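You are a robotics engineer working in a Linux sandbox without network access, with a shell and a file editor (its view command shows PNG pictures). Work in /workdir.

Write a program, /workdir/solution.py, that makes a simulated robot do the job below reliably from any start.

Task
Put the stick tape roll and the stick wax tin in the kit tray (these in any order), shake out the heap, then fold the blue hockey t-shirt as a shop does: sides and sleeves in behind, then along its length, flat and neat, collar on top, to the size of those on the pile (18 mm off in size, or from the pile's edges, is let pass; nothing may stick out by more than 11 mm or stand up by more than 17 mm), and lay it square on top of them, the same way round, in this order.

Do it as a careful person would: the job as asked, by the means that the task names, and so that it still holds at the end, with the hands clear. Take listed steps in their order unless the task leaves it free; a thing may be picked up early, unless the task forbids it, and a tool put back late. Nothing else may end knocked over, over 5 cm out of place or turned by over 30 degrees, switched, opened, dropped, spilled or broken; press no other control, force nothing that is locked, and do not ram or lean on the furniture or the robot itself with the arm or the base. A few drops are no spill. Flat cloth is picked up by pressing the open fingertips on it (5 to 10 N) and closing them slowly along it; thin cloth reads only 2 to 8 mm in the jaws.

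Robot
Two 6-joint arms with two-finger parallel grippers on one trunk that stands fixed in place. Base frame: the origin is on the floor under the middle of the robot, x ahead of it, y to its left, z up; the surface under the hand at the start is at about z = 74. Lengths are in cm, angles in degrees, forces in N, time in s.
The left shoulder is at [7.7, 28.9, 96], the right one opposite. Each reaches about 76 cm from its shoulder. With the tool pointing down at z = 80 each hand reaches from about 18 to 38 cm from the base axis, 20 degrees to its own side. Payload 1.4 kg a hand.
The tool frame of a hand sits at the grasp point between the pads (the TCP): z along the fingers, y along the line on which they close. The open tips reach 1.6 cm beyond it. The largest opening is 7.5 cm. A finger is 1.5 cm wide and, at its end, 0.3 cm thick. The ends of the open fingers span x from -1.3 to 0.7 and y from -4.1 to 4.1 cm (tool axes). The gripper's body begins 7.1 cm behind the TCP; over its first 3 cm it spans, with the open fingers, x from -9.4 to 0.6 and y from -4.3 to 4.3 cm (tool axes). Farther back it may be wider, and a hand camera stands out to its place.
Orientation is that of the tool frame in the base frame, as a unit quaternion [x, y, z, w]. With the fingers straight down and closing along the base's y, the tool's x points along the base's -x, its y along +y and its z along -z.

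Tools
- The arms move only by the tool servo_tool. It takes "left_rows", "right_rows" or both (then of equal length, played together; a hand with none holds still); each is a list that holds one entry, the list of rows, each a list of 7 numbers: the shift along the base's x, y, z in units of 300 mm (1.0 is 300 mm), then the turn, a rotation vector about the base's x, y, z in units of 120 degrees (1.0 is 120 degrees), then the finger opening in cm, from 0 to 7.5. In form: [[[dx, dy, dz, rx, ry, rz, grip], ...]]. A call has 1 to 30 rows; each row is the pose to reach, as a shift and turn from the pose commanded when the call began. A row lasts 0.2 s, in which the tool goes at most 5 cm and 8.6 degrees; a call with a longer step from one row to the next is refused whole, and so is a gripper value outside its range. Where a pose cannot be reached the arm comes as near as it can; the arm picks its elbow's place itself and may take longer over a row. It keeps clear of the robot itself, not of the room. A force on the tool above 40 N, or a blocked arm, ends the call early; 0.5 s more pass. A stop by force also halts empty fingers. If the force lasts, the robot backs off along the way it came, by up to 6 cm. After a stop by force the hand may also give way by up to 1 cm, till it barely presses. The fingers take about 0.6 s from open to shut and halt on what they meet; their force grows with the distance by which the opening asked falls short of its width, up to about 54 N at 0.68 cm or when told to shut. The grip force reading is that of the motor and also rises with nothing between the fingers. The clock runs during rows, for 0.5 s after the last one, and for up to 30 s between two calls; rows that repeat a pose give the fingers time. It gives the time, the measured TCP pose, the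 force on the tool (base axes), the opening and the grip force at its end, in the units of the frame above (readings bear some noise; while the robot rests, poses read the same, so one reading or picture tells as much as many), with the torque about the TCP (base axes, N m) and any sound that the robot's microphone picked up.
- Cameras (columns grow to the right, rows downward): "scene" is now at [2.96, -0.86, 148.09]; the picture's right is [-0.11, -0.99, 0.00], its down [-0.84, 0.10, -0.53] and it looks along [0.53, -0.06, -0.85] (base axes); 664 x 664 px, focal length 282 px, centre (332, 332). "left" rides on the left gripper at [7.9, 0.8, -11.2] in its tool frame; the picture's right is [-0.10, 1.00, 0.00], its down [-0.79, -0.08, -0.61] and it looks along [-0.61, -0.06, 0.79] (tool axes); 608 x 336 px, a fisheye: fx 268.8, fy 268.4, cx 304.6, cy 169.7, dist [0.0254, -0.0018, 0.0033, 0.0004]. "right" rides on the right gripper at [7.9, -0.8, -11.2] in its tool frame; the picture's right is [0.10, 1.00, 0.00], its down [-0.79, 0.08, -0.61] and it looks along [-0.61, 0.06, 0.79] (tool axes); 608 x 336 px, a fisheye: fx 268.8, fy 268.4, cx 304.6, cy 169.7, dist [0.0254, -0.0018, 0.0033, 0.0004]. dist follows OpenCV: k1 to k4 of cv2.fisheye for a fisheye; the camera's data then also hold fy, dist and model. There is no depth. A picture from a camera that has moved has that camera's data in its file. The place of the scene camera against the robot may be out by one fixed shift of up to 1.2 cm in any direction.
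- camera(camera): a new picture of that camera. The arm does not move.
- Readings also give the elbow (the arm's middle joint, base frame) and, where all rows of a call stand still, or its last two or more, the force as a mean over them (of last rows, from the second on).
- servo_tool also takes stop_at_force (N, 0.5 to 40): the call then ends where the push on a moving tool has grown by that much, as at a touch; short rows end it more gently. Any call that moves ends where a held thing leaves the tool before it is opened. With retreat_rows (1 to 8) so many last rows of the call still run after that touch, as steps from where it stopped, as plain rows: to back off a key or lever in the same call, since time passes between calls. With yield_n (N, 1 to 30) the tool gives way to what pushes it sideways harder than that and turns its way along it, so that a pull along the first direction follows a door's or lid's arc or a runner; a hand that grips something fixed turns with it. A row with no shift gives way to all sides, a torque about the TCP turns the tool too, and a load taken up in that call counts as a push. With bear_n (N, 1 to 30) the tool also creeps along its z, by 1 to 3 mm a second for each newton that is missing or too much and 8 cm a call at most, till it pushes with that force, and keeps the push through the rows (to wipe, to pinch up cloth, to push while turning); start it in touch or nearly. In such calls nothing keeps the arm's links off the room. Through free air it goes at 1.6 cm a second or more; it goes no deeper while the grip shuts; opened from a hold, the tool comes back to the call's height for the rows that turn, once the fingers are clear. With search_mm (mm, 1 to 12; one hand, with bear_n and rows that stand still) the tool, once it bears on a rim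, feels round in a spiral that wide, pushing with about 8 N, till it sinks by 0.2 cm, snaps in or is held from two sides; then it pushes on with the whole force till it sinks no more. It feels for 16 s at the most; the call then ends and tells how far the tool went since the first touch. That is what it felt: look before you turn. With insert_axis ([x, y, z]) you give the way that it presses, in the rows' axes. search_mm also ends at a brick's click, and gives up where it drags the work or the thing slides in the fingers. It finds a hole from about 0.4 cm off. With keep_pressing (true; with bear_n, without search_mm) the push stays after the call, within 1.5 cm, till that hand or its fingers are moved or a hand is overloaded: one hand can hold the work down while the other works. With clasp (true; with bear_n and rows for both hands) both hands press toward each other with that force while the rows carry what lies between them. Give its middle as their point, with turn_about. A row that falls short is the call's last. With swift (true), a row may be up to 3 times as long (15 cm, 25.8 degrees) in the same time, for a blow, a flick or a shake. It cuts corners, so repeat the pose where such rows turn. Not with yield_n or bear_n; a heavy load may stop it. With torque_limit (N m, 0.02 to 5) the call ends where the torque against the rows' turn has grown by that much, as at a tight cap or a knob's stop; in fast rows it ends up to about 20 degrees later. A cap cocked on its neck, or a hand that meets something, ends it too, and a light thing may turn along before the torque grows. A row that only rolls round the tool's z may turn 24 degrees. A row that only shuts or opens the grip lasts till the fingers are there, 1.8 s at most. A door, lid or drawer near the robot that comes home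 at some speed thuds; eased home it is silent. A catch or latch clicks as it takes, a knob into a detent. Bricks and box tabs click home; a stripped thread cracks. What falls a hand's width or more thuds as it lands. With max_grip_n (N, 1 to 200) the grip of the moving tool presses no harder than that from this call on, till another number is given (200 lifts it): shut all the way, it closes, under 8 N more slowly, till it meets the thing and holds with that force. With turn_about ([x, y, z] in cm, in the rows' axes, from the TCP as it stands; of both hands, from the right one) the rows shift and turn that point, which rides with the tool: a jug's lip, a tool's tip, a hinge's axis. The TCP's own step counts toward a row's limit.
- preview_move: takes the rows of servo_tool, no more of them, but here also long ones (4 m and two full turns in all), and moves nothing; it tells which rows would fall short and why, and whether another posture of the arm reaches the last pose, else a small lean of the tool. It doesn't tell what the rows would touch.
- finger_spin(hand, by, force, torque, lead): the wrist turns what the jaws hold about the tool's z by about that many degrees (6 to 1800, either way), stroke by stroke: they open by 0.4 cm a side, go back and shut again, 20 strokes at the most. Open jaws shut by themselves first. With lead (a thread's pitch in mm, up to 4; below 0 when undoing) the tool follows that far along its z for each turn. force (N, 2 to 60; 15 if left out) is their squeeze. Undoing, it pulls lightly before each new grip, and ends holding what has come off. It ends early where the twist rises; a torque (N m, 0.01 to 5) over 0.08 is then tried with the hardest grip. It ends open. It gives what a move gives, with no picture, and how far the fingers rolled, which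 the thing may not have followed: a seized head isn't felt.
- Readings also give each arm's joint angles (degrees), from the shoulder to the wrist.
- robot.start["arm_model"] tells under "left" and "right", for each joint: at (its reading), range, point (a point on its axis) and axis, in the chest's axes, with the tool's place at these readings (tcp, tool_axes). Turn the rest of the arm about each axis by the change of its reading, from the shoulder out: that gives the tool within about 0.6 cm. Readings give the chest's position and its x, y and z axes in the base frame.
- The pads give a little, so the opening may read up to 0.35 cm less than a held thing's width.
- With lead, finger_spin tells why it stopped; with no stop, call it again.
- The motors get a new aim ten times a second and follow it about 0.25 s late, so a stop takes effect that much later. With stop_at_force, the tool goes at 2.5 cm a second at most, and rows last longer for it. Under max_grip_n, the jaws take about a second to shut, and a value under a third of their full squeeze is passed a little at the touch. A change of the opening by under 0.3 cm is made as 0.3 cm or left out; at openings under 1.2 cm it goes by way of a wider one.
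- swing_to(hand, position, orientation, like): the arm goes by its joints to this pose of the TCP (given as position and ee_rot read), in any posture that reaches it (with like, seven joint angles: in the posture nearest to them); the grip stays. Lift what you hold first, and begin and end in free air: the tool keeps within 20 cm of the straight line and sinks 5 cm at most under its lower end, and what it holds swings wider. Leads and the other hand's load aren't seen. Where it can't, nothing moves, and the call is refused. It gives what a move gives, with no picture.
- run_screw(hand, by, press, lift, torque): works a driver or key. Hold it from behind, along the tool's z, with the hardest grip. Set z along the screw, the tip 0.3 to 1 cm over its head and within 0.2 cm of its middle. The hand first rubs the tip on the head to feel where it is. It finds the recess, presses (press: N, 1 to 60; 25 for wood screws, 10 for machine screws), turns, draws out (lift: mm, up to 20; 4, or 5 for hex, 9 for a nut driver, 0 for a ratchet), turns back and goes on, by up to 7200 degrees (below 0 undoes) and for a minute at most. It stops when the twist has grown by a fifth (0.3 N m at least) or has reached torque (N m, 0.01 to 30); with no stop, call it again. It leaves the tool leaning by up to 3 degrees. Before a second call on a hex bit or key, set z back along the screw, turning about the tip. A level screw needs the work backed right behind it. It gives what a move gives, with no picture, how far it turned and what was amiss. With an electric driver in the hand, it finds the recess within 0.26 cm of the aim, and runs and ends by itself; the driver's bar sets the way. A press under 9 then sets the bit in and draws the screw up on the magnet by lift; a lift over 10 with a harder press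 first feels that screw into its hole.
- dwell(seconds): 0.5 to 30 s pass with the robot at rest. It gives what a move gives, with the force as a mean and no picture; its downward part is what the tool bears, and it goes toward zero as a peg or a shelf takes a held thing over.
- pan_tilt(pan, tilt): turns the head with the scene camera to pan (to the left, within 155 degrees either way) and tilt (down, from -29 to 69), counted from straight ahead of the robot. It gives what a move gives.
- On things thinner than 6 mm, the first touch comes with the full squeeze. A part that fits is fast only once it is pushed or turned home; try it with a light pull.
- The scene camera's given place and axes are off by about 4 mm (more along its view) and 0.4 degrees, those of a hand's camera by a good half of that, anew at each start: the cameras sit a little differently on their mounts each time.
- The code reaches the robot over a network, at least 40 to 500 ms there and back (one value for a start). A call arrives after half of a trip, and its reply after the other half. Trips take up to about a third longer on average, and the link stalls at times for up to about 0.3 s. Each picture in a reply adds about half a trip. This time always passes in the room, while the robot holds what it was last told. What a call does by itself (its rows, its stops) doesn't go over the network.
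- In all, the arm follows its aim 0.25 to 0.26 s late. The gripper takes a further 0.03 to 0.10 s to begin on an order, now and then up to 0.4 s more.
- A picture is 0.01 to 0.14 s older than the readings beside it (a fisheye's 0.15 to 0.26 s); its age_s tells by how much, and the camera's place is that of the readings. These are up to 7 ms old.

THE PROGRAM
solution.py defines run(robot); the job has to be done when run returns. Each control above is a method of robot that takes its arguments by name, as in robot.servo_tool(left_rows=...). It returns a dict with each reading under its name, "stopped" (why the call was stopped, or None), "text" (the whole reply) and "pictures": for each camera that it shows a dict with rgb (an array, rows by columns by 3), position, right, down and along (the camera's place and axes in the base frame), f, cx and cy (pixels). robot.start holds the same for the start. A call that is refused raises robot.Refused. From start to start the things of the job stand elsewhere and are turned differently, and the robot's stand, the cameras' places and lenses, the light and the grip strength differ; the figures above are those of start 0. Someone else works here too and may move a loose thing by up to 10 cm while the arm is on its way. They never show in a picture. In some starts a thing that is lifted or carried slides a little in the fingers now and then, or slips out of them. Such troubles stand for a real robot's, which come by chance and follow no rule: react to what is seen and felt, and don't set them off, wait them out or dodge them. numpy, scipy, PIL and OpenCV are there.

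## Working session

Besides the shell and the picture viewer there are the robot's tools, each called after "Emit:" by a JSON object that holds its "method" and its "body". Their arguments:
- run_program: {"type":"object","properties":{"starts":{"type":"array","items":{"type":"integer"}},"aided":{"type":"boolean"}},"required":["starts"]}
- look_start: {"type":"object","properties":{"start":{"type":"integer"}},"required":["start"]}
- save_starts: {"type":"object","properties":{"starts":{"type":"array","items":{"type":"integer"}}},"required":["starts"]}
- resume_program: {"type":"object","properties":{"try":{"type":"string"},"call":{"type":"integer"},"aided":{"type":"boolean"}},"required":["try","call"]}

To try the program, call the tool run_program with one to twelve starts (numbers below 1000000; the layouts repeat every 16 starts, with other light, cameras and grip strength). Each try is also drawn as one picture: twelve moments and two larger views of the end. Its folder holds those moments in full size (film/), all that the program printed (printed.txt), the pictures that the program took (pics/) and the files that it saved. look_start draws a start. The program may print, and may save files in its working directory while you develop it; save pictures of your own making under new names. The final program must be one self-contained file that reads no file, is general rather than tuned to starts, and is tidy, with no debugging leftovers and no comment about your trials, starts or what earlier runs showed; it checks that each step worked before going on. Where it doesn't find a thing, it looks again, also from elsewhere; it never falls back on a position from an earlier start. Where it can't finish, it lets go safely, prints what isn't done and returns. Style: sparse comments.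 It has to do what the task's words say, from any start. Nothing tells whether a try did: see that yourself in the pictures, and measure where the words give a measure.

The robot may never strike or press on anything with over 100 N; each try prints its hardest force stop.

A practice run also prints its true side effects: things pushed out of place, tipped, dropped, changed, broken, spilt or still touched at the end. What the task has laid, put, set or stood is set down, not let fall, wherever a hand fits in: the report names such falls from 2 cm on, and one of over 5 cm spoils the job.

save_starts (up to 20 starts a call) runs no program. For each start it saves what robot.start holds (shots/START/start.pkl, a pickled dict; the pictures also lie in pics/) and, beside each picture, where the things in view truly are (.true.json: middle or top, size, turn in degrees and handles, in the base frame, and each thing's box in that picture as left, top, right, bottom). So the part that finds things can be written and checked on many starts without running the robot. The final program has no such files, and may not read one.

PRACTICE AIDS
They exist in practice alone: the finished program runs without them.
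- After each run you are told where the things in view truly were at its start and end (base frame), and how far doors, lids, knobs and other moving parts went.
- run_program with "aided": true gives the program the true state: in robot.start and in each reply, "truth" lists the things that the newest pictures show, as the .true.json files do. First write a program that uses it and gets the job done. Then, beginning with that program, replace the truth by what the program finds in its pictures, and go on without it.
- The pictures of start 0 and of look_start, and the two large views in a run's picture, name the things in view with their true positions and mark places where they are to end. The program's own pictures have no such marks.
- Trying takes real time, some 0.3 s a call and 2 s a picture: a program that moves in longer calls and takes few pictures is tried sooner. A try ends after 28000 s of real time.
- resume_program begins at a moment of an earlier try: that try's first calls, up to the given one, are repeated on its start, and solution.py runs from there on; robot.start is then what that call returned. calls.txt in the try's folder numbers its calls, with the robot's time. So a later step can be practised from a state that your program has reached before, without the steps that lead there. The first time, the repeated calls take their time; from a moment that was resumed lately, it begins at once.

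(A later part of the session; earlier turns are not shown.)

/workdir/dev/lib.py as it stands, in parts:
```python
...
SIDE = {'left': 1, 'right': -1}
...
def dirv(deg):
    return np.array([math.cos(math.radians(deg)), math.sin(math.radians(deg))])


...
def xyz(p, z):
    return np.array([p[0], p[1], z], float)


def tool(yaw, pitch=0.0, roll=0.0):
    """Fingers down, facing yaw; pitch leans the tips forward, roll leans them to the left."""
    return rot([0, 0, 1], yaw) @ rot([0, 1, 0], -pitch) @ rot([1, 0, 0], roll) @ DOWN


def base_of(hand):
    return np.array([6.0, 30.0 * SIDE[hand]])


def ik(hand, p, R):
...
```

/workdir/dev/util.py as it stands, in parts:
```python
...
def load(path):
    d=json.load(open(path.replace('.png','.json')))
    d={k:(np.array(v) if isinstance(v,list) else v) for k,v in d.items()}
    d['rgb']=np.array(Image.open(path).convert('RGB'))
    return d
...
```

```bash
cd /workdir; ls runs; cat runs/009_start2/calls.txt | cut -c1-150; cat runs/009_start2/log.txt | cut -c1-220 | tail -50
```

```text
002_start1
003_start1
004_start0
004_start1
004_start2
004_start3
004_start4
004_start5
004_start6
004_start7
005_start10
005_start11
005_start12
005_start13
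005_start14
005_start15
005_start8
005_start9
006_start2
006_start3
006_start4
006_start9
007_start1
007_start11
007_start15
007_start2
007_start4
007_start9
008_start0
008_start1
008_start10
008_start11
008_start13
008_start15
008_start18
008_start2
008_start3
008_start5
008_start6
008_start8
009_start1
009_start11
009_start18
009_start2
009_start27
009_start8
010_start2
010_start3
010_start4
1 3.6 s servo_tool
2 4.8 s pan_tilt
3 4.9 s camera
4 8.9 s servo_tool
5 10.7 s servo_tool
6 13.9 s servo_tool
7 16.9 s servo_tool
8 18.4 s servo_tool
9 19.7 s servo_tool
10 21.9 s servo_tool
11 23.7 s servo_tool
12 26.9 s servo_tool
13 30.0 s servo_tool
14 31.4 s servo_tool
15 32.6 s servo_tool
16 32.7 s camera
17 35.4 s servo_tool
18 37.2 s servo_tool
19 44.1 s servo_tool
20 46.3 s servo_tool
21 47.3 s servo_tool
22 48.5 s servo_tool
23 48.6 s camera
24 50.9 s servo_tool
25 52.7 s servo_tool
26 55.5 s servo_tool
27 57.8 s servo_tool
28 59.2 s servo_tool
29 60.4 s servo_tool
30 64.0 s servo_tool
31 64.1 s camera
32 70.7 s servo_tool
33 72.5 s servo_tool
34 80.1 s servo_tool
35 82.2 s servo_tool
36 83.2 s servo_tool
37 84.4 s servo_tool
38 89.4 s servo_tool
39 89.5 s camera
40 96.2 s servo_tool
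41 98.0 s servo_tool
42 102.0 s servo_tool
43 103.9 s servo_tool
44 104.0 s camera
45 107.1 s servo_tool
46 108.3 s servo_tool
47 109.3 s servo_tool
48 110.1 s servo_tool
49 110.2 s camera
50 111.4 s servo_tool
51 113.2 s servo_tool
52 116.0 s servo_tool
53 116.9 s servo_tool
54 117.0 s camera
55 120.8 s servo_tool
56 120.9 s camera
57 123.5 s servo_tool
58 123.5 s camera
59 126.1 s servo_tool
60 126.2 s camera
61 127.1 s servo_tool
62 128.1 s servo_tool
63 129.3 s servo_tool
64 134.4 s servo_tool
65 134.5 s camera
grab right [ 31.1 -31.8] 0.059189833812928465 (0.4157644949859304, 0.05918983381292264, 0)
near     t=35.4 real=230 right pos [30.23, -31.6, 77.11] cmd [ 31.1 -31.8  76.3] F [0.5, 0.3, 0.4] w 3.5 gf 0.1 
bear     t=37.2 real=237 right pos [30.62, -31.63, 75.98] cmd [ 30.62 -31.63  75.98] F [-0.4, 0.2, 0.4] w 3.5 gf 0.1 
closed   t=44.1 real=294 right pos [30.55, -31.71, 75.62] cmd [ 30.55 -31.71  75.62] F [-0.5, 0.4, 6.1] w 0.0 gf 27.1 
  PTS sides [[30, -32, 74], [30, -1, 74], [63, -17, 78], [58, -21, 75], [71, -17, 74]] open 0.55 top 78.0
grab right [32.  -1.5] 0.059189833812928465 (4.756786137860192, 0.05918983381292264, 0)
near     t=50.9 real=312 right pos [31.42, -1.62, 77.12] cmd [32.  -1.5 76.3] F [-0.1, 0.6, 0.4] w 3.5 gf 0.1 
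bear     t=52.7 real=320 right pos [31.59, -1.48, 75.81] cmd [31.59 -1.48 75.81] F [-0.3, -1.7, 7.9] w 3.5 gf 0.5 
closed   t=55.5 real=338 right pos [31.39, -1.7, 75.82] cmd [31.39 -1.7  75.82] F [-1.5, -2.2, 7.1] w 0.23 gf 52.7 
  PTS strip [[29, -34, 74], [22, -14, 76], [60, -16, 78], [56, -20, 75], [70, -16, 74]] open 0.55 top 78.0
  oblong [ 22.38 -20.4 ] 4.7 L 46.9 w [24.8 22.5 19.3 18.9 18.9 18.8 18.9 19.2 19.4]
near     t=70.7 real=410 left pos [33.12, -10.64, 76.94] cmd [ 33.51 -10.96  76.29] F [0.4, -0.2, 0.7] w 4.0 gf 0.0 
near     t=70.7 real=410 right pos [34.42, -28.09, 76.88] cmd [ 35.03 -27.86  76.3 ] F [0.0, 0.1, 1.3] w 4.03 gf 0.1 
bear     t=72.5 real=429 left pos [33.17, -10.78, 76.52] cmd [ 33.17 -10.78  76.52] F [-0.8, 0.7, 8.1] w 4.0 gf 0.0 
bear     t=72.5 real=429 right pos [34.41, -28.1, 75.9] cmd [ 34.41 -28.1   75.9 ] F [0.3, -0.3, 5.5] w 4.03 gf 0.0 
closed   t=80.1 real=494 left pos [33.14, -11.39, 76.54] cmd [ 33.14 -11.39  76.54] F [0.5, -1.8, 7.6] w 0.33 gf 53.1 
closed   t=80.1 real=494 right pos [34.28, -28.02, 75.92] cmd [ 34.28 -28.02  75.92] F [2.5, 0.7, 6.8] w 0.65 gf 8.8 
  PTS moved [[18, -24, 74], [16, -2, 71], [50, -10, 78], [45, -14, 75], [59, -11, 74]] open 0.49 top 77.9
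  oblong [21.36 -8.39] -6.4 L 38.0 w [20.7 19.2 18.6 19.  18.9 18.9 18.9 19.2 19.2]
grab left [58.08 -4.17] -6.439971187176676 (25.483186679262214, -6.439971187176667, 38)
grab right [ 56.21 -20.68] -6.439971187176676 (7.6950818600070905, -6.439971187176667, 10)
near     t=96.2 real=578 left pos [57.08, -3.71, 76.97] cmd [57.1  -4.06 75.96] F [-2.2, 0.6, 6.4] w 4.53 gf 0.1 
near     t=96.2 real=578 right pos [55.68, -20.63, 76.95] cmd [ 55.94 -20.65  76.28] F [-0.2, -0.1, 0.0] w 4.5 gf 0.0 
bear     t=98.0 real=595 left pos [57.36, -3.94, 76.96] cmd [57.36 -3.94 76.96] F [-0.9, 0.1, 7.5] w 4.53 gf 0.1 
bear     t=98.0 real=595 right pos [55.72, -20.71, 75.83] cmd [ 55.72 -20.71  75.83] F [-4.1, -1.5, 5.8] w 4.5 gf 0.0 
closed   t=102.0 real=635 left pos [58.04, -4.42, 76.9] cmd [58.04 -4.42 76.9 ] F [0.0, -2.7, 9.7] w 0.17 gf 52.6 
closed   t=102.0 real=635 right pos [55.94, -20.18, 75.89] cmd [ 55.94 -20.18  75.89] F [4.1, 1.3, 8.0] w 0.42 gf 53.2 
  HELD ahead left w 0.17 neck 9.9
  HELD ahead right w 0.4 neck 9.6
  PTS ahead [[22, -25, 74], [19, -4, 76], [54, -11, 82], [50, -15, 78], [62, -13, 84]] open 0.5 top 86.1
   ! None [('right hand out of reach, approached as far as the arm can', 'row 2 (row 2: the arm would meet the other arm; short by 1.2 cm and 0.0 degrees)')]
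   ! None [('left hand out of reach, approached as far as the arm can', 'row 1 (row 1: the arm would meet the other arm; short by 1.9 cm and 0.0 degrees)'), ('right hand out of reach, approached as far as the arm can', '
  PTS packet [[19, -24, 74], [16, -3, 74], [28, -7, 75], [26, -13, 74], [26, -9, 77]] open 0.26 top 79.7
  oblong [37.42 -9.8 ] 181.0 L 19.0 w [12.7 12.5 12.8 12.8 16.3 20.5 21.  23.5 23.8]
tow [35.91 -3.1 ] 40.70788845465674 -123.29083953000458 40.70788845465674 0
   ! None [('right hand out of reach, approached as far as the arm can', 'row 2 (row 2: the arm would meet the other arm; short by 3.6 cm and 8.0 degrees)')]
near     t=111.4 real=741 right pos [22.22, -16.57, 84.04] cmd [ 22.22 -16.57  84.04] F [-0.6, 0.3, -1.3] w 5.5 gf 0.0 
bear     t=113.2 real=743 right pos [22.2, -16.63, 83.39] cmd [ 22.2  -16.63  83.39] F [0.5, 0.3, 0.9] w 5.5 gf 0.2 
closed   t=116.0 real=747 right pos [22.05, -16.6, 82.82] cmd [ 22.05 -16.6   82.82] F [-0.3, -0.8, 0.5] w 0.0 gf 40.7 
   ! None [('right hand out of reach, approached as far as the arm can', 'row 1 (row 1: the arm would meet the other arm; short by 4.4 cm and 8.0 degrees)')]
  HELD tow right w 0.0 slvR 9.5
  PTS tow [[19, -24, 74], [16, -3, 74], [28, -7, 75], [26, -13, 74], [26, -9, 77]] open 0.26 top 79.7
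  HELD tow right w 0.0 hemR 35.2
  PTS tow [[19, -24, 74], [16, -3, 74], [28, -7, 75], [26, -13, 74], [26, -9, 77]] open 0.26 top 79.7
  HELD tow right w 0.0 hemR 51.2
  PTS tow [[19, -24, 74], [16, -3, 74], [28, -7, 75], [26, -13, 74], [26, -9, 77]] open 0.26 top 79.7
  HELD tow right w 0.0 hemR 54.0
  PTS tow [[19, -24, 74], [16, -3, 74], [28, -7, 75], [26, -13, 74], [26, -9, 77]] open 0.26 top 79.7
  PTS end [[19, -24, 74], [16, -3, 74], [28, -7, 75], [26, -13, 74], [26, -9, 77]] open 0.26 top 79.7
  oblong [ 17.52 -12.08] 13.1 L 19.2 w [15.7 22.5 22.2 21.2 20.9 20.7 20.4 17.6 12.2]
```

```bash
cd /workdir; cat > dev/fitcol.py <<'E'
import pickle,re,sys
sys.path.insert(0,'dev')
from lib import *
from scipy.optimize import least_squares
D=[]
for s in (2,3,4): D+=pickle.load(open(f'runs/010_start{s}/probe.pkl','rb'))
def links(hand,p,R):
    q,_=ik(hand,p,R)
    u=xyz(dirv(q[0]),0); up=np.array([0,0,1.])
    al=lambda a: math.sin(math.radians(a))*u+math.cos(math.radians(a))*up
    sh=xyz(base_of(hand),96)+2*u
    el=sh+26.4*al(q[1]); w5=el+25.22*al(q[1]+q[2]-13.76); d=al(q[1]+q[2]+q[3]); w6=w5+7.35*d
    n=np.array([-u[1],u[0],0])
    return dict(sh=sh,el=el,w5=w5,w6=w6,d=d,n=n,e=np.cross(n,d),p=p,R=R,q=q)
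arm=[];body=[]
for poses,t in D:
    m=re.findall(r'\(row (\d+): ([^;]*);',t)
    first=min([(int(a),b) for a,b in m],default=(31,''))
    L={h:[links(h,*x) for x in poses[h]] for h in poses}
    if len(poses)==2: arm.append((L,first[0]-1,'other arm' in first[1],first[1]))
    else: body.append((L['right'],first[0]-1,'body' in first[1],first[1]))
import collections
print(collections.Counter(a[3] for a in arm)); print(collections.Counter(a[3] for a in body))
pickle.dump((arm,body),open('/tmp/col.pkl','wb'))
for L,k,hit,_ in arm[:60]:
    if hit:
        a,b=L['left'][k],L['right'][k]
        print(k,*(f'{n}:{np.linalg.norm(a[n]-b[n]):.1f}' for n in ('p','w6','w5','el')),a['q'].round(),b['q'].round())
for L,k,hit,_ in body[:40]:
    if hit: a=L[k]; print(k,a['p'].round(1),a['w6'].round(1),a['w5'].round(1),a['q'].round())
E
python3 dev/fitcol.py
```

```text
Counter({'': 100, "the arm would meet the robot's body": 64, 'the arm would meet the other arm': 61, 'joint 4 at its end (1 is at the shoulder)': 28, "the arm can't take that pose from this posture": 20, 'the arm is stretched': 7})
Counter({"the arm would meet the robot's body": 78, '': 11, 'joint 4 at its end (1 is at the shoulder)': 3})
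22 p:9.6 w6:12.3 w5:15.5 el:39.6 [-28.  49.  38.  75.  87.  10.] [ 31.  43.  53.  53.  99. -45.]
27 p:3.8 w6:13.8 w5:20.0 el:38.6 [-47.  55.  73.   0.  93. -38.] [14. 42. 81. 57. 90. 35.]
19 p:12.0 w6:12.3 w5:15.4 el:43.0 [-39.  27.  71.  59.  88.   6.] [31. 33. 68. 44. 82. 27.]
21 p:11.0 w6:12.2 w5:15.3 el:43.2 [-48.  34.  75.  43.  77.  22.] [ 24.  20.  93.  67.  90. -33.]
15 p:17.4 w6:12.5 w5:13.7 el:42.1 [-34.  25.  83.  67.  97. -52.] [ 36.  40.  62.  54.  89. -53.]
17 p:15.5 w6:12.1 w5:13.1 el:38.2 [-33.  43.  81.  56.  90.  18.] [ 31.  47.  75.  29.  98. -14.]
24 p:6.8 w6:16.1 w5:17.9 el:37.8 [-72.  60.  14.  86.  90.  56.] [11.  7. 97. 76. 90. 41.]
21 p:10.4 w6:12.4 w5:13.9 el:39.2 [-31.  34.  95.  40.  95. -23.] [34. 53. 62. 47. 90. 36.]
18 p:15.0 w6:14.8 w5:17.4 el:51.5 [-56.  29.  71.  80.  90. -12.] [ 30. -14. 124.  39.  99. -14.]
15 p:18.6 w6:11.7 w5:11.7 el:42.3 [-42.  41.  65.  72.  90.  58.] [ 36.  17. 101.  62.  90.  28.]
15 p:18.7 w6:13.0 w5:13.0 el:39.8 [-29.  36.  79.  65.  90.  38.] [46. 33. 84. 63. 90. 29.]
22 p:8.9 w6:12.7 w5:14.4 el:49.4 [-47.  26.  75.  61.  73.  40.] [ 52.  -0. 107.  60.  70.  54.]
20 [ 20.7 -23.4  78.6] [ 24.2 -27.3  95. ] [ 24.5 -27.3 102.4] [  8.   3. 153.  25.  92.  56.]
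19 [ 22.  -35.5  80.7] [ 23.2 -40.8  97.1] [ 23.5 -41.  104.4] [-32.   2. 147.  33.  93.  46.]
20 [ 14.6 -43.6  81. ] [ 16.1 -47.5  97.8] [ 16.1 -47.5 105.1] [-60.  -0. 147.  32.  90.   8.]
22 [ 20.3 -29.4  82.9] [ 22.9 -36.1  98.6] [ 23.7 -36.4 105.9] [-20.  -5. 149.  42.  97.  48.]
29 [ 14.  -30.8  97.9] [ 12.5 -31.9 115.1] [ 10.9 -31.5 122.3] [-17. -50. 132.  85. 107. -51.]
21 [ 10.9 -44.4  82.9] [  9.7 -49.7  99.3] [  9.7 -50.1 106.7] [-79.  -3. 145.  41.  91.  24.]
16 [ 25.5 -32.1  77.7] [ 25.4 -32.   95. ] [ 23.8 -31.8 102.1] [ -6.   2. 155.  10.  81.  33.]
19 [ 18.5 -18.5  84.2] [ 23.1 -17.  100.8] [ 23.2 -16.9 108.2] [ 37.  -3. 141.  43.  90.  19.]
13 [ 17.  -49.4  80.4] [ 16.9 -49.4  97.7] [ 16.3 -48.4 105. ] [-61.   2. 146.  23. 102. -50.]
15 [ 10.2 -50.1  80.7] [ 12.2 -49.6  97.8] [ 12.2 -49.8 105.2] [-72.   1. 146.  35.  68.  94.]
29 [ 10.3 -36.8  98.2] [ 15.7 -40.  114.2] [ 16.3 -40.6 121.6] [-46. -28. 127.  88.  88. -15.]
21 [ 20.3 -24.9  78. ] [ 23.5 -22.8  94.8] [ 23.2 -22.9 102.2] [ 22.   3. 154.  21.  90. -11.]
16 [ 20.2 -16.4  87.5] [ 17.9  -9.9 103.3] [ 18.3  -9.3 110.6] [ 59.  -0. 132.  54.  83. -50.]
20 [ 19.2 -20.9  84.8] [ 17.  -19.6 101.9] [ 16.4 -20.2 109.2] [ 43. -23. 153.  43.  68.  72.]
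0 [18.8  1.5 79. ] [17.8  0.3 96.2] [ 16.9  -1.9 103.1] [ 69.  22. 125.  14.  84.  17.]
24 [ 18.3 -27.9  88.7] [ 19.4 -30.7 105.7] [ 19.2 -30.7 113. ] [ -3. -30. 147.  61.  86.  65.]
22 [ 19.6 -34.4  87. ] [ 19.3 -33.6 104.2] [ 18.1 -33.2 111.4] [-15. -31. 151.  50.  76.  54.]
25 [ 11.1 -19.6  93.7] [ 11.5 -19.8 111. ] [ 11.5 -19.7 118.3] [ 62. -36. 138.  79. 106. -91.]
17 [ 21.3 -19.1  76.5] [ 24.5 -23.6  92.9] [ 24.7 -23.6 100.2] [ 19.  11. 152.  18.  94.  73.]
17 [ 20.9 -18.6  79.7] [ 23.1 -16.9  96.7] [ 22.6 -17.3 104.1] [ 37.   3. 147.  24.  90.   1.]
20 [ 21.7 -33.3  81.3] [ 22.7 -36.6  98.2] [ 22.5 -36.5 105.6] [-22.  -7. 152.  33.  87.  51.]
15 [ 21.4 -16.4  78.6] [ 23.  -14.7  95.7] [ 22.3 -15.3 103. ] [ 42.   8. 145.  20.  91.  -7.]
26 [ 12.6 -38.4  95.5] [ 16.7 -37.  112.3] [ 16.7 -37.  119.6] [-33. -33. 133.  79.  90. -52.]
21 [ 14.7 -17.6  90.3] [ 17.1 -15.2 107.2] [ 16.9 -15.5 114.6] [ 53. -18. 137.  58.  89.   9.]
25 [ 16.3 -24.7  89.6] [ 20.3 -27.7 106.1] [ 20.4 -27.7 113.5] [  9. -27. 144.  64.  92.  47.]
20 [ 14.  -43.9  87. ] [ 11.7 -42.1 104. ] [ 10.5 -39.5 110.8] [-65. -37. 155.  39. 100. -24.]
20 [ 21.6 -33.9  78.5] [ 23.5 -34.5  95.7] [ 22.5 -34.2 103. ] [-14.  -2. 156.  18.  90.   2.]
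26 [ 15.9 -25.9  95.7] [ 17.3 -27.3 112.9] [ 16.8 -27.4 120.2] [ 13. -37. 134.  79.  83.  57.]
28 [ 13.3 -35.1  93.8] [ 18.3 -34.7 110.3] [ 18.6 -34.8 117.7] [-21. -31. 137.  76.  89. -26.]
17 [ 13.2 -47.3  80.6] [ 14.  -45.9  97.8] [ 13.3 -44.6 105. ] [-63.  -9. 156.  22.  74.  54.]
17 [ 20.8 -41.6  84.2] [ 20.9 -43.4 101.3] [ 20.3 -42.8 108.6] [-42.  -9. 145.  38.  84.  45.]
28 [ 13.8 -34.3  94.5] [ 15.3 -34.2 111.7] [ 14.3 -33.7 118.9] [-24. -43. 138.  76.  95. -28.]
27 [ 11.6 -22.   97.2] [ 12.4 -22.1 114.4] [ 12.  -22.7 121.7] [ 51. -40. 131.  83.  80.  61.]
```

```bash
cd /workdir; cat > dev/fitcol2.py <<'E'
import pickle,numpy as np
from scipy.optimize import least_squares
np.set_printoptions(precision=1,suppress=True,linewidth=150)
arm,body=pickle.load(open('/tmp/col.pkl','rb'))
def pts(a):
    T=lambda v:a['p']+a['R']@np.array(v)
    return np.array([a['el'],a['el']*.66+a['w5']*.34,a['el']*.33+a['w5']*.67,a['w5'],a['w6'],T([-4.4,0,-10]),T([-2.2,0,-4.5]),T([0,0,0]),T([7.9,0,-11.2]),T([3,0,-11])])
names='el f1 f2 w5 w6 body fing tcp cam br'.split()
S=[]
for L,k,hit,why in arm:
    n=min(k+1,30)
    A=np.array([pts(a) for a in L['left'][:n]]);B=np.array([pts(a) for a in L['right'][:n]])
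    S.append((np.linalg.norm(A[:,:,None]-B[:,None],axis=-1),k,hit))
def res(r):
    out=[]
    for D,k,hit in S:
        g=(D-r[:,None]-r[None]).min((1,2))
        out.append(max(g[-1],0) if hit else 0)
        out.append(min(g[:max(k-1,1)].min(),0) if k>1 else 0)
    return np.r_[out,0.05*(r-r0)]
r0=np.array([5,4.5,4.5,5.5,6,5.5,4,2,3,3.])
f=least_squares(res,r0,loss='soft_l1',f_scale=0.5); r=f.x
print(dict(zip(names,r.round(1)))); e=res(r)[:-len(r)]
print('missed',np.sort(e[0::2])[::-1][:12],'false',np.sort(e[1::2])[:12])
for (D,k,hit) in S:
    if hit:
        g=D[-1]-r[:,None]-r[None]; i,j=np.unravel_index(g.argmin(),g.shape); print(names[i],names[j],round(g.min(),1),end=' | ')
print()
for L,k,hit,why in arm:
    if 'body' in why:
        a,b=L['left'][k],L['right'][k]; print(k,a['p'],a['q'][1:3],b['p'],b['q'][1:3],b['w6'])
E
python3 dev/fitcol2.py | head -50
```

```text
{'el': np.float64(5.0), 'f1': np.float64(9.0), 'f2': np.float64(2.5), 'w5': np.float64(-2.4), 'w6': np.float64(0.6), 'body': np.float64(1.8), 'fing': np.float64(1.0), 'tcp': np.float64(1.5), 'cam': np.float64(2.3), 'br': np.float64(-1.1)}
missed [10.8 10.   9.9  9.9  9.5  9.4  9.2  9.1  9.   8.9  8.9  8.9] false [-3.2 -2.9 -2.8 -2.7 -2.6 -2.6 -2.6 -2.6 -2.5 -2.5 -2.4 -2.3]
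body body 4.8 | tcp tcp 0.9 | fing cam 4.2 | body body 5.3 | body body 8.7 | body body 7.7 | body cam -0.7 | body cam 6.8 | body body 8.7 | body body 8.1 | body body 9.5 | body body 5.5 | tcp tcp 6.7 | body cam 5.8 | tcp cam 4.8 | body body 8.5 | body body 8.2 | body body 5.3 | body body 10.0 | body cam -2.8 | tcp tcp -0.0 | body cam 5.8 | f1 w6 2.9 | body body 9.9 | body body 6.0 | cam body 4.3 | cam body 6.1 | body body 9.1 | cam cam 4.5 | body cam 5.9 | body body 7.5 | body cam 1.6 | tcp tcp 6.0 | cam body 6.1 | body body 9.2 | body cam 0.7 | fing cam 3.2 | cam cam 3.7 | body body 8.5 | cam body 6.1 | body body 9.9 | cam cam 2.4 | cam body 0.3 | cam body 9.4 | body body 7.9 | body body 8.3 | body body 9.0 | body cam 8.9 | tcp tcp 6.6 | body cam 2.9 | body body 6.4 | cam cam 3.6 | body body 7.6 | body body 8.7 | body body 10.8 | body body 8.9 | body body 7.4 | cam body -1.0 | body body 7.2 | body body 8.9 | body body 5.4 | 
0 [10.  19.5 87. ] [-38.4 154.1] [ 36.6 -13.3  87. ] [ 10.  120.4] [ 34.9 -16.5 103.8]
0 [31.5 38.1 86.7] [  4.9 124.7] [16.3 -9.5 86.7] [  6.2 124.7] [ 17.6  -5.3 103.4]
11 [28.  -1.7 90.9] [ 11.5 110. ] [ 21.7 -27.9  90.9] [-42.9 148.8] [ 18.3 -29.8 107.7]
0 [13.7  2.  77.6] [ 25.8 123.9] [ 37.7 -36.3  77.6] [ 22.4 130.7] [ 34.4 -40.1  94.1]
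0 [44.5 18.9 81.7] [43.8 81.3] [ 17.3 -11.7  81.7] [ -5.1 149. ] [ 16.7 -12.1  99. ]
0 [15.4  1.6 83.4] [ 15.4 121.1] [ 39.1 -37.2  83.4] [31.2 98.8] [ 43.3 -38.6 100.1]
0 [15.5 25.1 83.3] [-26.1 159.3] [43.1 -3.7 83.3] [42.5 79.5] [ 41.6  -2.1 100.4]
0 [37.6 12.5 81.7] [ 31.7 102.3] [ 13.3 -25.5  81.7] [-44.1 168.4] [ 13.6 -25.2  98.9]
0 [47.5 26.6 83.8] [47.6 69.8] [20.7 -5.4 83.8] [ -1.1 141.8] [ 18.3  -8.3 100.7]
0 [36.6 14.3 92.2] [26.5 84.9] [ 10.9 -20.8  92.2] [-27.7 138.5] [ 13.8 -17.5 108.9]
0 [41.   2.2 90. ] [ 21.1 101.4] [ 18.6 -38.5  90. ] [-50.2 153.9] [ 13.6 -37.2 106.5]
0 [38.  30.4 84.9] [ 17.1 115.7] [ 18.8 -14.   84.9] [ -4.7 139.4] [ 17.9 -11.6 102. ]
0 [34.2 15.2 92.2] [19.3 95.2] [ 16.1 -30.2  92.2] [-28.2 138.9] [ 20.5 -30.2 108.9]
0 [40.   6.2 90.8] [24.7 90.6] [ 23.4 -40.3  90.8] [-26.  141.2] [ 21.6 -38.9 107.9]
0 [33.8  9.5 84.5] [ 25.3 105.2] [ 17.5 -37.2  84.5] [-39.7 161.4] [ 15.3 -37.  101.6]
0 [10.8 27.2 90.1] [-41.3 148.8] [38.3 -1.7 90.1] [30.4 83.7] [ 34.8  -0.2 107. ]
0 [14.1  3.3 85.5] [ 17.4 113.8] [ 41.6 -25.8  85.5] [ 24.7 102.5] [ 43.1 -25.2 102.7]
0 [16.6 33.4 83.2] [-16.9 154.3] [40.9 -4.5 83.2] [40.1 83.4] [ 41.9  -4.2 100.5]
0 [25.7 27.4 87.8] [-22.  145.5] [51.6 -7.3 87.8] [41.8 71.7] [ 47.8  -7.9 104.7]
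0 [24.6 16.1 78.3] [ 14.1 139.4] [ 28.5 -35.6  78.3] [ 10.8 143.8] [ 28.9 -31.2  95. ]
0 [49.7 -9.1 81.4] [53.9 72.6] [ 21.8 -34.8  81.4] [ -8.9 153. ] [ 23.2 -32.2  98.4]
0 [16.4  2.7 82.9] [  0.5 143.9] [ 33.9 -43.2  82.9] [ 18.9 118.4] [ 32.3 -46.6  99.7]
0 [16.7  6.3 78.5] [ 23.1 125.2] [ 29.3 -42.7  78.5] [ 21.  127.6] [ 32.1 -44.4  95.5]
0 [19.2 26.2 95.6] [-54.8 142.4] [47.2  2.  95.6] [30.6 76.8] [ 39.7  -1.  110.9]
2 [28.6 13.8 88.4] [ -8.2 135.7] [ 22.9 -32.5  88.4] [-33.4 150.3] [ 20.5 -32.7 105.5]
0 [13.7  5.2 87.8] [  6.7 121.3] [ 38.6 -31.5  87.8] [23.7 99.2] [ 42.4 -29.3 104.5]
1 [19.9 26.4 84.8] [-10.6 145.6] [ 27.5 -22.   84.8] [  1.2 133.9] [ 28.8 -20.  101.9]
0 [13.3 19.9 80.2] [ -8.8 157.7] [ 34.2 -22.8  80.2] [ 25.  117.3] [ 38.4 -24.2  96.9]
0 [43.2  9.1 91.8] [32.  76.7] [ 18.7 -28.5  91.8] [-49.8 148. ] [ 15.  -26.8 108.6]
0 [17.4 30.1 87.1] [-21.3 147. ] [40.4 -9.8 87.1] [35.9 81.5] [ 41.6  -6.7 104.1]
0 [38.6 21.2 76.5] [ 24.3 131.4] [11.1 -7.7 76.5] [ 20.1 137.1] [14.9 -5.5 93.2]
0 [14.7 -9.9 82.3] [ 28.7 105.3] [ 42.1 -39.9  82.3] [ 30.4 101.7] [ 43.3 -39.1  99.5]
0 [23.3 -0.4 81.6] [ 18.8 124.4] [ 42.1 -45.2  81.6] [43.4 82.5] [ 46.4 -46.2  98.3]
0 [38.6 15.2 79.5] [38.6 96.3] [ 15.  -23.8  79.5] [-16.9 164.1] [ 17.  -22.2  96.6]
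20 [ 27.  -19.3  96.3] [50.7 37. ] [ 21.3 -29.9  96.3] [-51.6 140.8] [ 15.7 -31.  112.6]
0 [12.1 18.7 79.5] [ -4.1 155.9] [39.9 -9.  79.5] [ 32.8 105.7] [39.1 -9.2 96.8]
0 [37.   5.1 82.9] [38.9 86.7] [ 12.7 -32.8  82.9] [-30.8 162.4] [ 16.7 -31.   99.6]
0 [46.  22.8 79.3] [47.3 81.3] [18.1 -2.7 79.3] [ 24.7 119.6] [19.2  0.  96.3]
0 [38.8 12.  80.9] [37.4 94.7] [ 15.2 -27.1  80.9] [-28.2 166.5] [ 13.6 -23.   97.6]
0 [12.6 31.8 85.9] [-36.3 156.7] [ 31.8 -12.6  85.9] [ 17.9 111.2] [ 34.6 -12.5 103. ]
0 [10.9 -4.2 76.5] [ 29.6 119.8] [ 38.9 -29.3  76.5] [ 31.1 117.2] [ 40.6 -28.6  93.7]
0 [18.8 10.2 84.1] [  7.9 129.5] [ 45.1 -23.5  84.1] [33.8 92.7] [ 44.4 -19.1 100.8]
0 [15.  30.5 79.8] [-14.4 162.8] [ 34.3 -13.8  79.8] [ 31.8 107.3] [36.5 -9.9 96.5]
3 [17.9 28.1 88.7] [-30.6 147.1] [41.6 -0.2 88.7] [36.4 77.3] [ 38.5   0.  105.7]
0 [13.5  0.3 83.6] [ 20.1 115. ] [ 31.8 -44.9  83.6] [ 13.2 123.1] [ 30.9 -46.  100.8]
0 [40.2  6.6 77.8] [48.3 82.5] [ 16.4 -32.2  77.8] [-15.4 169.3] [ 17.2 -28.7  94.7]
0 [12.9 -7.2 80.8] [ 29.3 107.8] [ 39.4 -40.4  80.8] [ 26.5 111.8] [ 40.2 -39.9  98. ]
```

```bash
cd /workdir; cat > dev/fitcol3.py <<'E'
import pickle,numpy as np
np.set_printoptions(precision=1,suppress=True,linewidth=170)
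arm,body=pickle.load(open('/tmp/col.pkl','rb'))
def seg(a,b,n=6): return a+(b-a)*np.linspace(0,1,n)[:,None]
def parts(a):
    T=lambda v:a['p']+a['R']@np.array(v)
    return dict(fore=seg(a['el'],a['w5'],12),wr=seg(a['w5'],a['w6']),body=seg(a['w6'],T([-4.4,0,-9])),fing=seg(T([-3,0,-6]),T([0,0,1])),cam=T([7.9,0,-11.2])[None])
def dist(a,b):
    A,B=parts(a),parts(b); ks=list(A)
    D={(i,j):np.linalg.norm(A[i][:,None]-B[j][None],axis=-1).min() for i in ks for j in ks}
    return np.array([min(D[i,j],D[j,i]) for n,i in enumerate(ks) for j in ks[n:]]),[i+'-'+j for n,i in enumerate(ks) for j in ks[n:]]
H=[];F=[]
for L,k,hit,why in arm:
    if hit: H.append(dist(L['left'][k],L['right'][k])[0])
    if k>2: F.append(np.min([dist(L['left'][i],L['right'][i])[0] for i in range(max(0,k-8),k-1)],0))
H=np.array(H);F=np.array(F); nm=dist(L['left'][0],L['right'][0])[1]
for i,n in enumerate(nm): print(f'{n:10s} free',np.percentile(F[:,i],[0,2,5,10,25,50]),'hit',np.percentile(H[:,i],[0,10,25,50,75,90,100]))
E
python3 dev/fitcol3.py; python3 - <<'E'
import pickle
d=pickle.load(open('/workdir/runs/010_start2/probe.pkl','rb'))
for p,t in [x for x in d if 'other arm' in x[1]][:6]: print(t[:400])
E
```

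```text
fore-fore  free [ 0.4  0.7  0.9  2.6  6.5 11.3] hit [ 6.1 12.  13.2 14.7 15.7 16.4 19.7]
fore-wr    free [ 0.4  0.8  1.   2.6  6.5 10.9] hit [ 6.1 11.9 13.2 14.2 15.1 15.8 17.6]
fore-body  free [ 6.4  6.9  7.3  7.5  9.1 11.4] hit [11.1 13.8 14.3 14.8 15.5 16.5 17.7]
fore-fing  free [16.9 17.1 17.4 17.6 18.  18.7] hit [18.5 19.4 20.6 21.2 21.7 22.8 23.5]
fore-cam   free [10.7 13.  13.6 14.1 15.4 18.2] hit [13.3 14.6 18.3 22.3 25.1 27.2 29.4]
wr-wr      free [0.4 0.7 1.2 2.7 5.4 9. ] hit [10.2 11.7 12.3 12.7 13.5 14.5 16.1]
wr-body    free [0.4 0.9 1.7 2.8 5.1 8.4] hit [ 9.5 10.9 11.9 12.5 13.  13.7 15.6]
wr-fing    free [10.  10.1 10.3 10.5 10.9 12.1] hit [11.8 13.3 14.9 15.5 16.2 17.7 18.4]
wr-cam     free [ 4.2  6.4  7.7  8.3 10.5 13.4] hit [ 6.4  8.  13.3 17.5 21.1 23.5 25.9]
body-body  free [0.4 0.7 1.3 1.7 3.4 6.1] hit [ 7.3  8.5 10.6 11.8 12.5 13.3 14.5]
body-fing  free [2.3 2.6 3.  3.3 4.4 6.5] hit [ 6.9  8.9 10.9 11.8 12.9 14.5 18.3]
body-cam   free [ 1.7  2.5  4.3  5.7  8.2 10.7] hit [ 1.2  5.6  9.9 15.  18.9 21.6 23.1]
fing-fing  free [0.4 0.8 1.2 1.5 2.4 3.9] hit [ 2.5  8.3  9.4 12.1 13.7 14.8 19.8]
fing-cam   free [ 0.8  4.6  5.5  6.8  9.2 11.3] hit [ 3.5  7.4 10.7 13.9 19.8 23.2 24.1]
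cam-cam    free [ 1.4  3.1  5.   6.3 11.  16.3] hit [ 7.   9.9 15.2 23.4 28.1 31.1 35.2]
left hand would fall short: row 23, 24, 25, 27, 28, 29, 30 (row 23: the arm would meet the other arm; short by 0.7 cm and 0.0 degrees; no clear posture reaches the last pose from here; it does with the tool turned by [1.0, -15.0, 3.0] degrees about the base axes)
right hand would fall short: row 24 (row 24: the arm would meet the other arm; short by 0.6 cm and 0.0 degrees; another posture of the a
left hand would fall short: row 28 (row 28: the arm would meet the other arm; short by 0.5 cm and 0.0 degrees; no clear posture reaches the last pose from here; it does with the tool turned by [-11.0, -1.0, -10.0] degrees about the base axes)
left hand would fall short: row 20 (row 20: the arm would meet the other arm; short by 0.3 cm and 0.0 degrees; another posture of the arm reaches the last pose)
left hand would fall short: row 28 (row 28: the arm would meet the other arm; short by 0.3 cm and 0.0 degrees; another posture of the arm reaches the last pose)
right hand would fall short: row 1, 2, 3 (row 1: the arm would meet the robot's body; short by 0.7 cm and 1.0 degrees; no clear posture reaches the last pose from here; it does with the tool turned by [-8.0, -10.0, -7.0] degrees about the 
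left hand would fall short: row 22 (row 22: the arm would meet the other arm; short by 0.7 cm and 0.0 degrees; another posture of the arm reaches the last pose)
right hand would fall short: row 1, 2, 3 (row 1: the arm would meet the robot's body; short by 3.8 cm and 6.0 degrees; another posture of the arm reaches the last pose)
right hand would fall short: row 22 (row 22: the arm would meet the other arm; short by 0.5 cm and 0.0 degrees; another posture of the arm reaches the last pose)
```

```bash
cd /workdir; cat > dev/fitcol4.py <<'E'
import pickle,re,sys
sys.path.insert(0,'dev')
from lib import *
np.set_printoptions(precision=1,suppress=True,linewidth=170)
exec(open('dev/fitcol.py').read().split('arm=[]')[0].split('from scipy.optimize import least_squares')[1])
exec('def seg'+open('dev/fitcol3.py').read().split('def seg')[1].split('H=[]')[0])
home={h:links(h,np.array([36,22*s,96.]),tool(-10*s)) for h,s in SIDE.items()}
H=[];F=[];B=[];BF=[]
for poses,t in D:
    for h in poses:
        m=re.search(h+r' hand would fall short: [^(]*\(row (\d+): ([^;]*);',t)
        k,why=(int(m[1])-1,m[2]) if m else (30,'')
        o=home['left' if h=='right' else 'right']
        L=[links(h,*x) for x in poses[h][:k+1]]
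        if 'other arm' in why: H.append(dist(L[k],o)[0])
        if k>2: F.append(np.min([dist(L[i],o)[0] for i in range(max(0,k-8),k-1)],0))
        if 'body' in why and k>0: B.append((h,L[k]))
        if k>2: BF+=[(h,L[i]) for i in {0,k//2,k-2}]
H=np.array(H);F=np.array(F); nm=dist(o,o)[1]
for i,n in enumerate(nm): print(f'{n:10s} free',np.percentile(F[:,i],[0,2,5,10,25,50]),'hit',np.percentile(H[:,i],[0,10,25,50,75,90,100]))
pickle.dump((B,BF),open('/tmp/body.pkl','wb'))
for h,a in B[:90:2]:
    T=lambda v:a['p']+a['R']@np.array(v)
    b=xyz(base_of(h),0)
    print(h[0],a['q'][:3],'w6r',np.linalg.norm((a['w6']-b)[:2]).round(1),a['w6'],'tcp r',np.linalg.norm((a['p']-b)[:2]).round(1),a['p'][2].round(),'el',a['el'])
E
python3 dev/fitcol4.py
```

```text
fore-fore  free [10.6 13.1 15.  17.2 21.6 29.9] hit [11.4 17.7 22.3 28.3 34.1 41.6 50.5]
fore-wr    free [10.3 12.  13.6 15.5 19.4 28.7] hit [10.5 15.7 21.  27.  33.3 39.7 50.1]
fore-body  free [ 9.3 11.3 13.5 15.  18.9 28.3] hit [10.8 15.4 20.1 27.3 33.  39.2 50. ]
fore-fing  free [ 8.5 12.5 14.8 16.9 22.6 30. ] hit [11.5 17.4 23.3 29.  35.1 40.4 51.7]
fore-cam   free [ 7.6 12.2 14.6 18.3 23.1 31.8] hit [10.9 18.2 23.8 31.5 36.9 41.3 51.6]
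wr-wr      free [ 8.  12.8 13.8 15.2 19.5 28.6] hit [10.1 16.5 21.  26.8 32.6 39.3 50.3]
wr-body    free [ 7.4 10.1 11.9 13.4 18.5 27.7] hit [ 8.1 14.9 19.6 26.2 32.3 38.6 49. ]
wr-fing    free [ 7.5  9.  11.2 13.7 19.7 28.2] hit [ 7.9 14.6 20.1 26.9 33.1 38.8 50.2]
wr-cam     free [ 6.3  9.3 12.7 16.  21.2 30.4] hit [ 9.7 16.3 21.9 30.1 35.6 40.2 49.5]
body-body  free [ 2.7  9.7 11.3 13.1 18.2 27.8] hit [ 5.3 15.4 20.1 26.3 31.8 38.7 48.6]
body-fing  free [ 2.4  7.4  9.1 11.7 17.2 27.5] hit [ 3.9 13.3 19.6 26.1 31.9 37.4 48.5]
body-cam   free [ 3.3  9.  11.6 15.6 20.5 29.3] hit [ 7.1 16.7 22.1 28.5 34.9 39.7 49. ]
fing-fing  free [ 1.   7.5  9.9 13.  17.9 28.6] hit [ 4.5 14.5 20.7 27.1 32.9 39.2 49.3]
fing-cam   free [ 3.4  9.8 13.2 15.9 21.1 30.4] hit [ 6.9 17.4 23.2 29.3 35.2 41.  51.8]
cam-cam    free [10.7 16.8 19.1 21.8 27.8 36.3] hit [14.  24.  28.4 35.  41.7 48.8 58.2]
r [  8.4   2.8 153.4] w6r 18.4 [ 24.2 -27.3  95. ] tcp r 16.1 79.0 el [  9.3 -29.5 122.4]
r [-60.   -0.5 147.4] w6r 20.2 [ 16.1 -47.5  97.8] tcp r 16.1 81.0 el [  6.9 -31.5 122.4]
r [-20.   -5.2 149.4] w6r 18.0 [ 22.9 -36.1  98.6] tcp r 14.3 83.0 el [  5.6 -29.9 122.3]
r [-79.4  -2.8 145.1] w6r 20.0 [  9.7 -49.7  99.3] tcp r 15.2 83.0 el [  6.1 -30.7 122.4]
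r [ 37.3  -2.6 140.6] w6r 21.5 [ 23.1 -17.  100.8] tcp r 17.0 84.0 el [  6.7 -29.5 122.4]
r [-72.5   0.7 146.1] w6r 20.6 [ 12.2 -49.6  97.8] tcp r 20.6 81.0 el [  6.7 -32.2 122.4]
r [ 22.3   3.2 153.6] w6r 18.9 [ 23.5 -22.8  94.8] tcp r 15.2 78.0 el [  9.2 -28.7 122.4]
r [ 43.3 -23.2 153. ] w6r 15.2 [ 17.  -19.6 101.9] tcp r 16.1 85.0 el [ -0.1 -35.8 120.3]
r [-15.  -31.3 151.4] w6r 13.8 [ 19.3 -33.6 104.2] tcp r 14.3 87.0 el [ -5.3 -27.  118.6]
r [ 19.   10.7 152.5] w6r 19.6 [ 24.5 -23.6  92.9] tcp r 18.8 77.0 el [ 12.5 -27.7 121.9]
r [-21.6  -7.1 152. ] w6r 18.0 [ 22.7 -36.6  98.2] tcp r 16.1 81.0 el [  4.8 -29.5 122.2]
r [-33.2 -33.1 133.4] w6r 12.8 [ 16.7 -37.  112.3] tcp r 10.7 96.0 el [ -4.4 -23.2 118.1]
r [  9.1 -26.6 144.5] w6r 14.4 [ 20.3 -27.7 106.1] tcp r 11.6 90.0 el [ -3.7 -31.5 119.6]
r [-14.3  -2.2 156.3] w6r 18.1 [ 23.5 -34.5  95.7] tcp r 16.1 79.0 el [  7.  -30.2 122.4]
r [-10.5 -33.4 150.3] w6r 14.8 [ 20.5 -32.7 105.5] tcp r 17.1 88.0 el [ -6.3 -27.7 118. ]
r [-63.3  -9.4 155.5] w6r 17.8 [ 14.  -45.9  97.8] tcp r 18.8 81.0 el [  5.  -27.9 122. ]
r [-41.9  -9.1 145. ] w6r 20.0 [ 20.9 -43.4 101.3] tcp r 18.8 84.0 el [  4.4 -28.6 122.1]
r [ 50.8 -40.5 131.3] w6r 10.2 [ 12.4 -22.1 114.4] tcp r 9.8 97.0 el [ -3.6 -41.7 116.1]
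l [-48.2  25.1 128.6] w6r 30.6 [26.4  7.2 93.3] tcp r 31.9 76.0 el [ 14.8  20.2 119.9]
r [-26.7 -11.5 139.2] w6r 19.4 [ 23.4 -38.7 104.3] tcp r 14.3 88.0 el [  3.1 -28.5 121.9]
r [ -9.8 -30.3 157.5] w6r 13.3 [ 19.1 -32.3 101.6] tcp r 14.3 84.0 el [ -5.2 -28.1 118.8]
r [  1.5  -7.4 148.7] w6r 17.9 [ 23.9 -29.5  99.5] tcp r 13.4 83.0 el [  4.6 -30.  122.2]
r [  1.9 -34.6 136. ] w6r 12.1 [ 18.  -29.6 111.4] tcp r 10.7 95.0 el [ -7.  -30.4 117.7]
r [  1.5 -50.8 130.8] w6r 6.4 [ 12.4 -29.8 115.7] tcp r 8.0 99.0 el [-12.5 -30.5 112.7]
r [ -7.2 -12.8 142.7] w6r 17.8 [ 23.7 -32.2 103.3] tcp r 11.6 87.0 el [  2.2 -29.5 121.7]
r [ 67.5   7.4 119.9] w6r 28.7 [ 17.   -3.4 104.8] tcp r 28.6 88.0 el [  8.1 -25.  122.2]
r [ 20.6 -31.5 145.9] w6r 13.2 [ 18.3 -25.4 106.5] tcp r 10.7 90.0 el [ -5.  -34.1 118.5]
r [ 29.  -48.7 150.7] w6r 9.6 [ 14.4 -25.3 107.2] tcp r 11.6 90.0 el [ -9.6 -38.7 113.4]
r [ 20.6 -32.8 139.1] w6r 12.8 [ 18.  -25.5 109.7] tcp r 11.6 93.0 el [ -5.5 -34.3 118.2]
r [-57.2 -37.8 137.2] w6r 11.2 [ 12.  -39.4 111.4] tcp r 10.7 94.0 el [ -1.7 -18.1 116.9]
r [ 60.8   8.6 126.8] w6r 28.1 [ 19.7  -5.5 101.6] tcp r 26.8 84.0 el [  8.9 -24.8 122.1]
r [ 21.7  -6.4 155. ] w6r 17.0 [ 21.8 -23.7  97.1] tcp r 13.4 80.0 el [  5.1 -30.3 122.2]
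r [-43.6 -15.3 141.6] w6r 19.2 [ 19.9 -43.3 104.5] tcp r 19.7 87.0 el [  2.4 -26.6 121.5]
r [ 60.4   5.6 125.7] w6r 29.3 [ 20.5  -4.6 103.6] tcp r 31.3 87.0 el [  8.3 -26.  122.3]
r [ 51.7  11.5 144.8] w6r 23.6 [ 20.6 -11.5  94.6] tcp r 22.3 77.0 el [ 10.5 -24.3 121.9]
r [-50.9   7.6 139. ] w6r 23.1 [ 20.6 -47.9  97.7] tcp r 18.8 82.0 el [  9.5 -34.3 122.2]
r [ 42.2 -27.6 144.8] w6r 14.1 [ 16.5 -20.5 106.2] tcp r 12.5 90.0 el [ -1.6 -36.9 119.4]
r [-31.7 -38.6 132.7] w6r 10.4 [ 14.8 -35.4 113.5] tcp r 10.7 96.0 el [ -6.3 -22.4 116.6]
r [-37.8 -24.7 142.2] w6r 14.5 [ 17.5 -38.9 106.7] tcp r 8.9 91.0 el [ -1.1 -24.5 120. ]
r [-10.    5.2 153. ] w6r 18.5 [ 24.2 -33.2  94.5] tcp r 15.2 78.0 el [ 10.3 -30.8 122.3]
r [ 47.7   2.3 131.8] w6r 24.2 [ 22.3 -12.1 102.3] tcp r 18.8 86.0 el [  8.  -27.8 122.4]
```

```bash
cd /workdir; cat > dev/fitcol5.py <<'E'
import pickle,numpy as np
from scipy.optimize import least_squares
np.set_printoptions(precision=1,suppress=True,linewidth=150)
arm,body=pickle.load(open('/tmp/col.pkl','rb'))
def pts(a):
    T=lambda v:a['p']+a['R']@np.array(v)
    return np.array([a['el']*.5+a['w5']*.5,a['el']*.25+a['w5']*.75,a['w5'],a['w6'],T([-4.4,0,-10]),T([-2.2,0,-4.5]),T([0,0,0]),T([7.9,0,-11.2])])
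names='f1 f2 w5 w6 body fing tcp cam'.split()
S=[]
for L,k,hit,why in arm:
    if not hit: continue
    n=min(k+1,30)
    A=np.array([pts(a) for a in L['left'][:n]]);B=np.array([pts(a) for a in L['right'][:n]])
    S.append((np.linalg.norm(A[:,:,None]-B[:,None],axis=-1),k,hit))
def res(r):
    out=[]
    for D,k,hit in S:
        g=(D-r[:,None]-r[None]).min((1,2))
        out.append(max(g[-1],0)*2)
        out.append(min(g[:max(k-1,1)].min(),0) if k>1 else 0)
    return np.r_[out,0.2*(r-r0)]
r0=np.array([4.5,4.5,5.5,6,5.5,4,2,3.])
f=least_squares(res,r0,loss='soft_l1',f_scale=0.5); r=f.x
print(dict(zip(names,r.round(1).tolist()))); e=res(r)[:-len(r)]
print('missed',np.sort(e[0::2])[::-1][:16]/2,'false',np.sort(e[1::2])[:16])
B,BF=pickle.load(open('/tmp/body.pkl','rb'))
def feats(h,a):
    P=pts(a)[2:]; s=1 if h=='left' else -1
    return P*[1,s,1]
PB=np.array([feats(*x) for x in B]);PF=np.array([feats(*x) for x in BF]); rr=r[2:]
def gap(P,q):
    own=np.linalg.norm(np.maximum(np.abs(P-[6,30,q[0]])-np.abs(q[1:4]),0),axis=-1)-q[4]
    trunk=np.linalg.norm(np.maximum(np.abs(P-[0,0,90])-[abs(q[5]),abs(q[6]),60],0),axis=-1)-q[7]
    return (np.minimum(own,trunk)-rr).min(-1)
q0=np.array([96,2,2,8,6,5,5,6.])
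f=least_squares(lambda q:np.r_[np.maximum(gap(PB,q),0),np.minimum(gap(PF,q),0),0.02*(q-q0)],q0,loss='soft_l1')
print(f.x,np.percentile(gap(PB,f.x),[0,10,25,50,75,90,100]),np.percentile(gap(PF,f.x),[0,1,2,5,10]))
E
python3 dev/fitcol5.py
```

```text
{'f1': 5.1, 'f2': 4.5, 'w5': 4.3, 'w6': 7.3, 'body': 3.5, 'fing': 1.6, 'tcp': 2.0, 'cam': 0.2}
missed [0.5 0.3 0.3 0.2 0.2 0.  0.  0.  0.  0.  0.  0.  0.  0.  0.  0. ] false [-2.1 -1.9 -1.5 -1.1 -1.  -0.7 -0.4 -0.4 -0.3 -0.2  0.   0.   0.   0.   0.   0. ]
[90.  12.7 14.   7.1 -1.9 27.8 13.2 -7.3] [-5.  -1.5 -0.6 -0.1 -0.   0.7  2.5] [-5.  -0.1 -0.1 -0.  -0. ]
```

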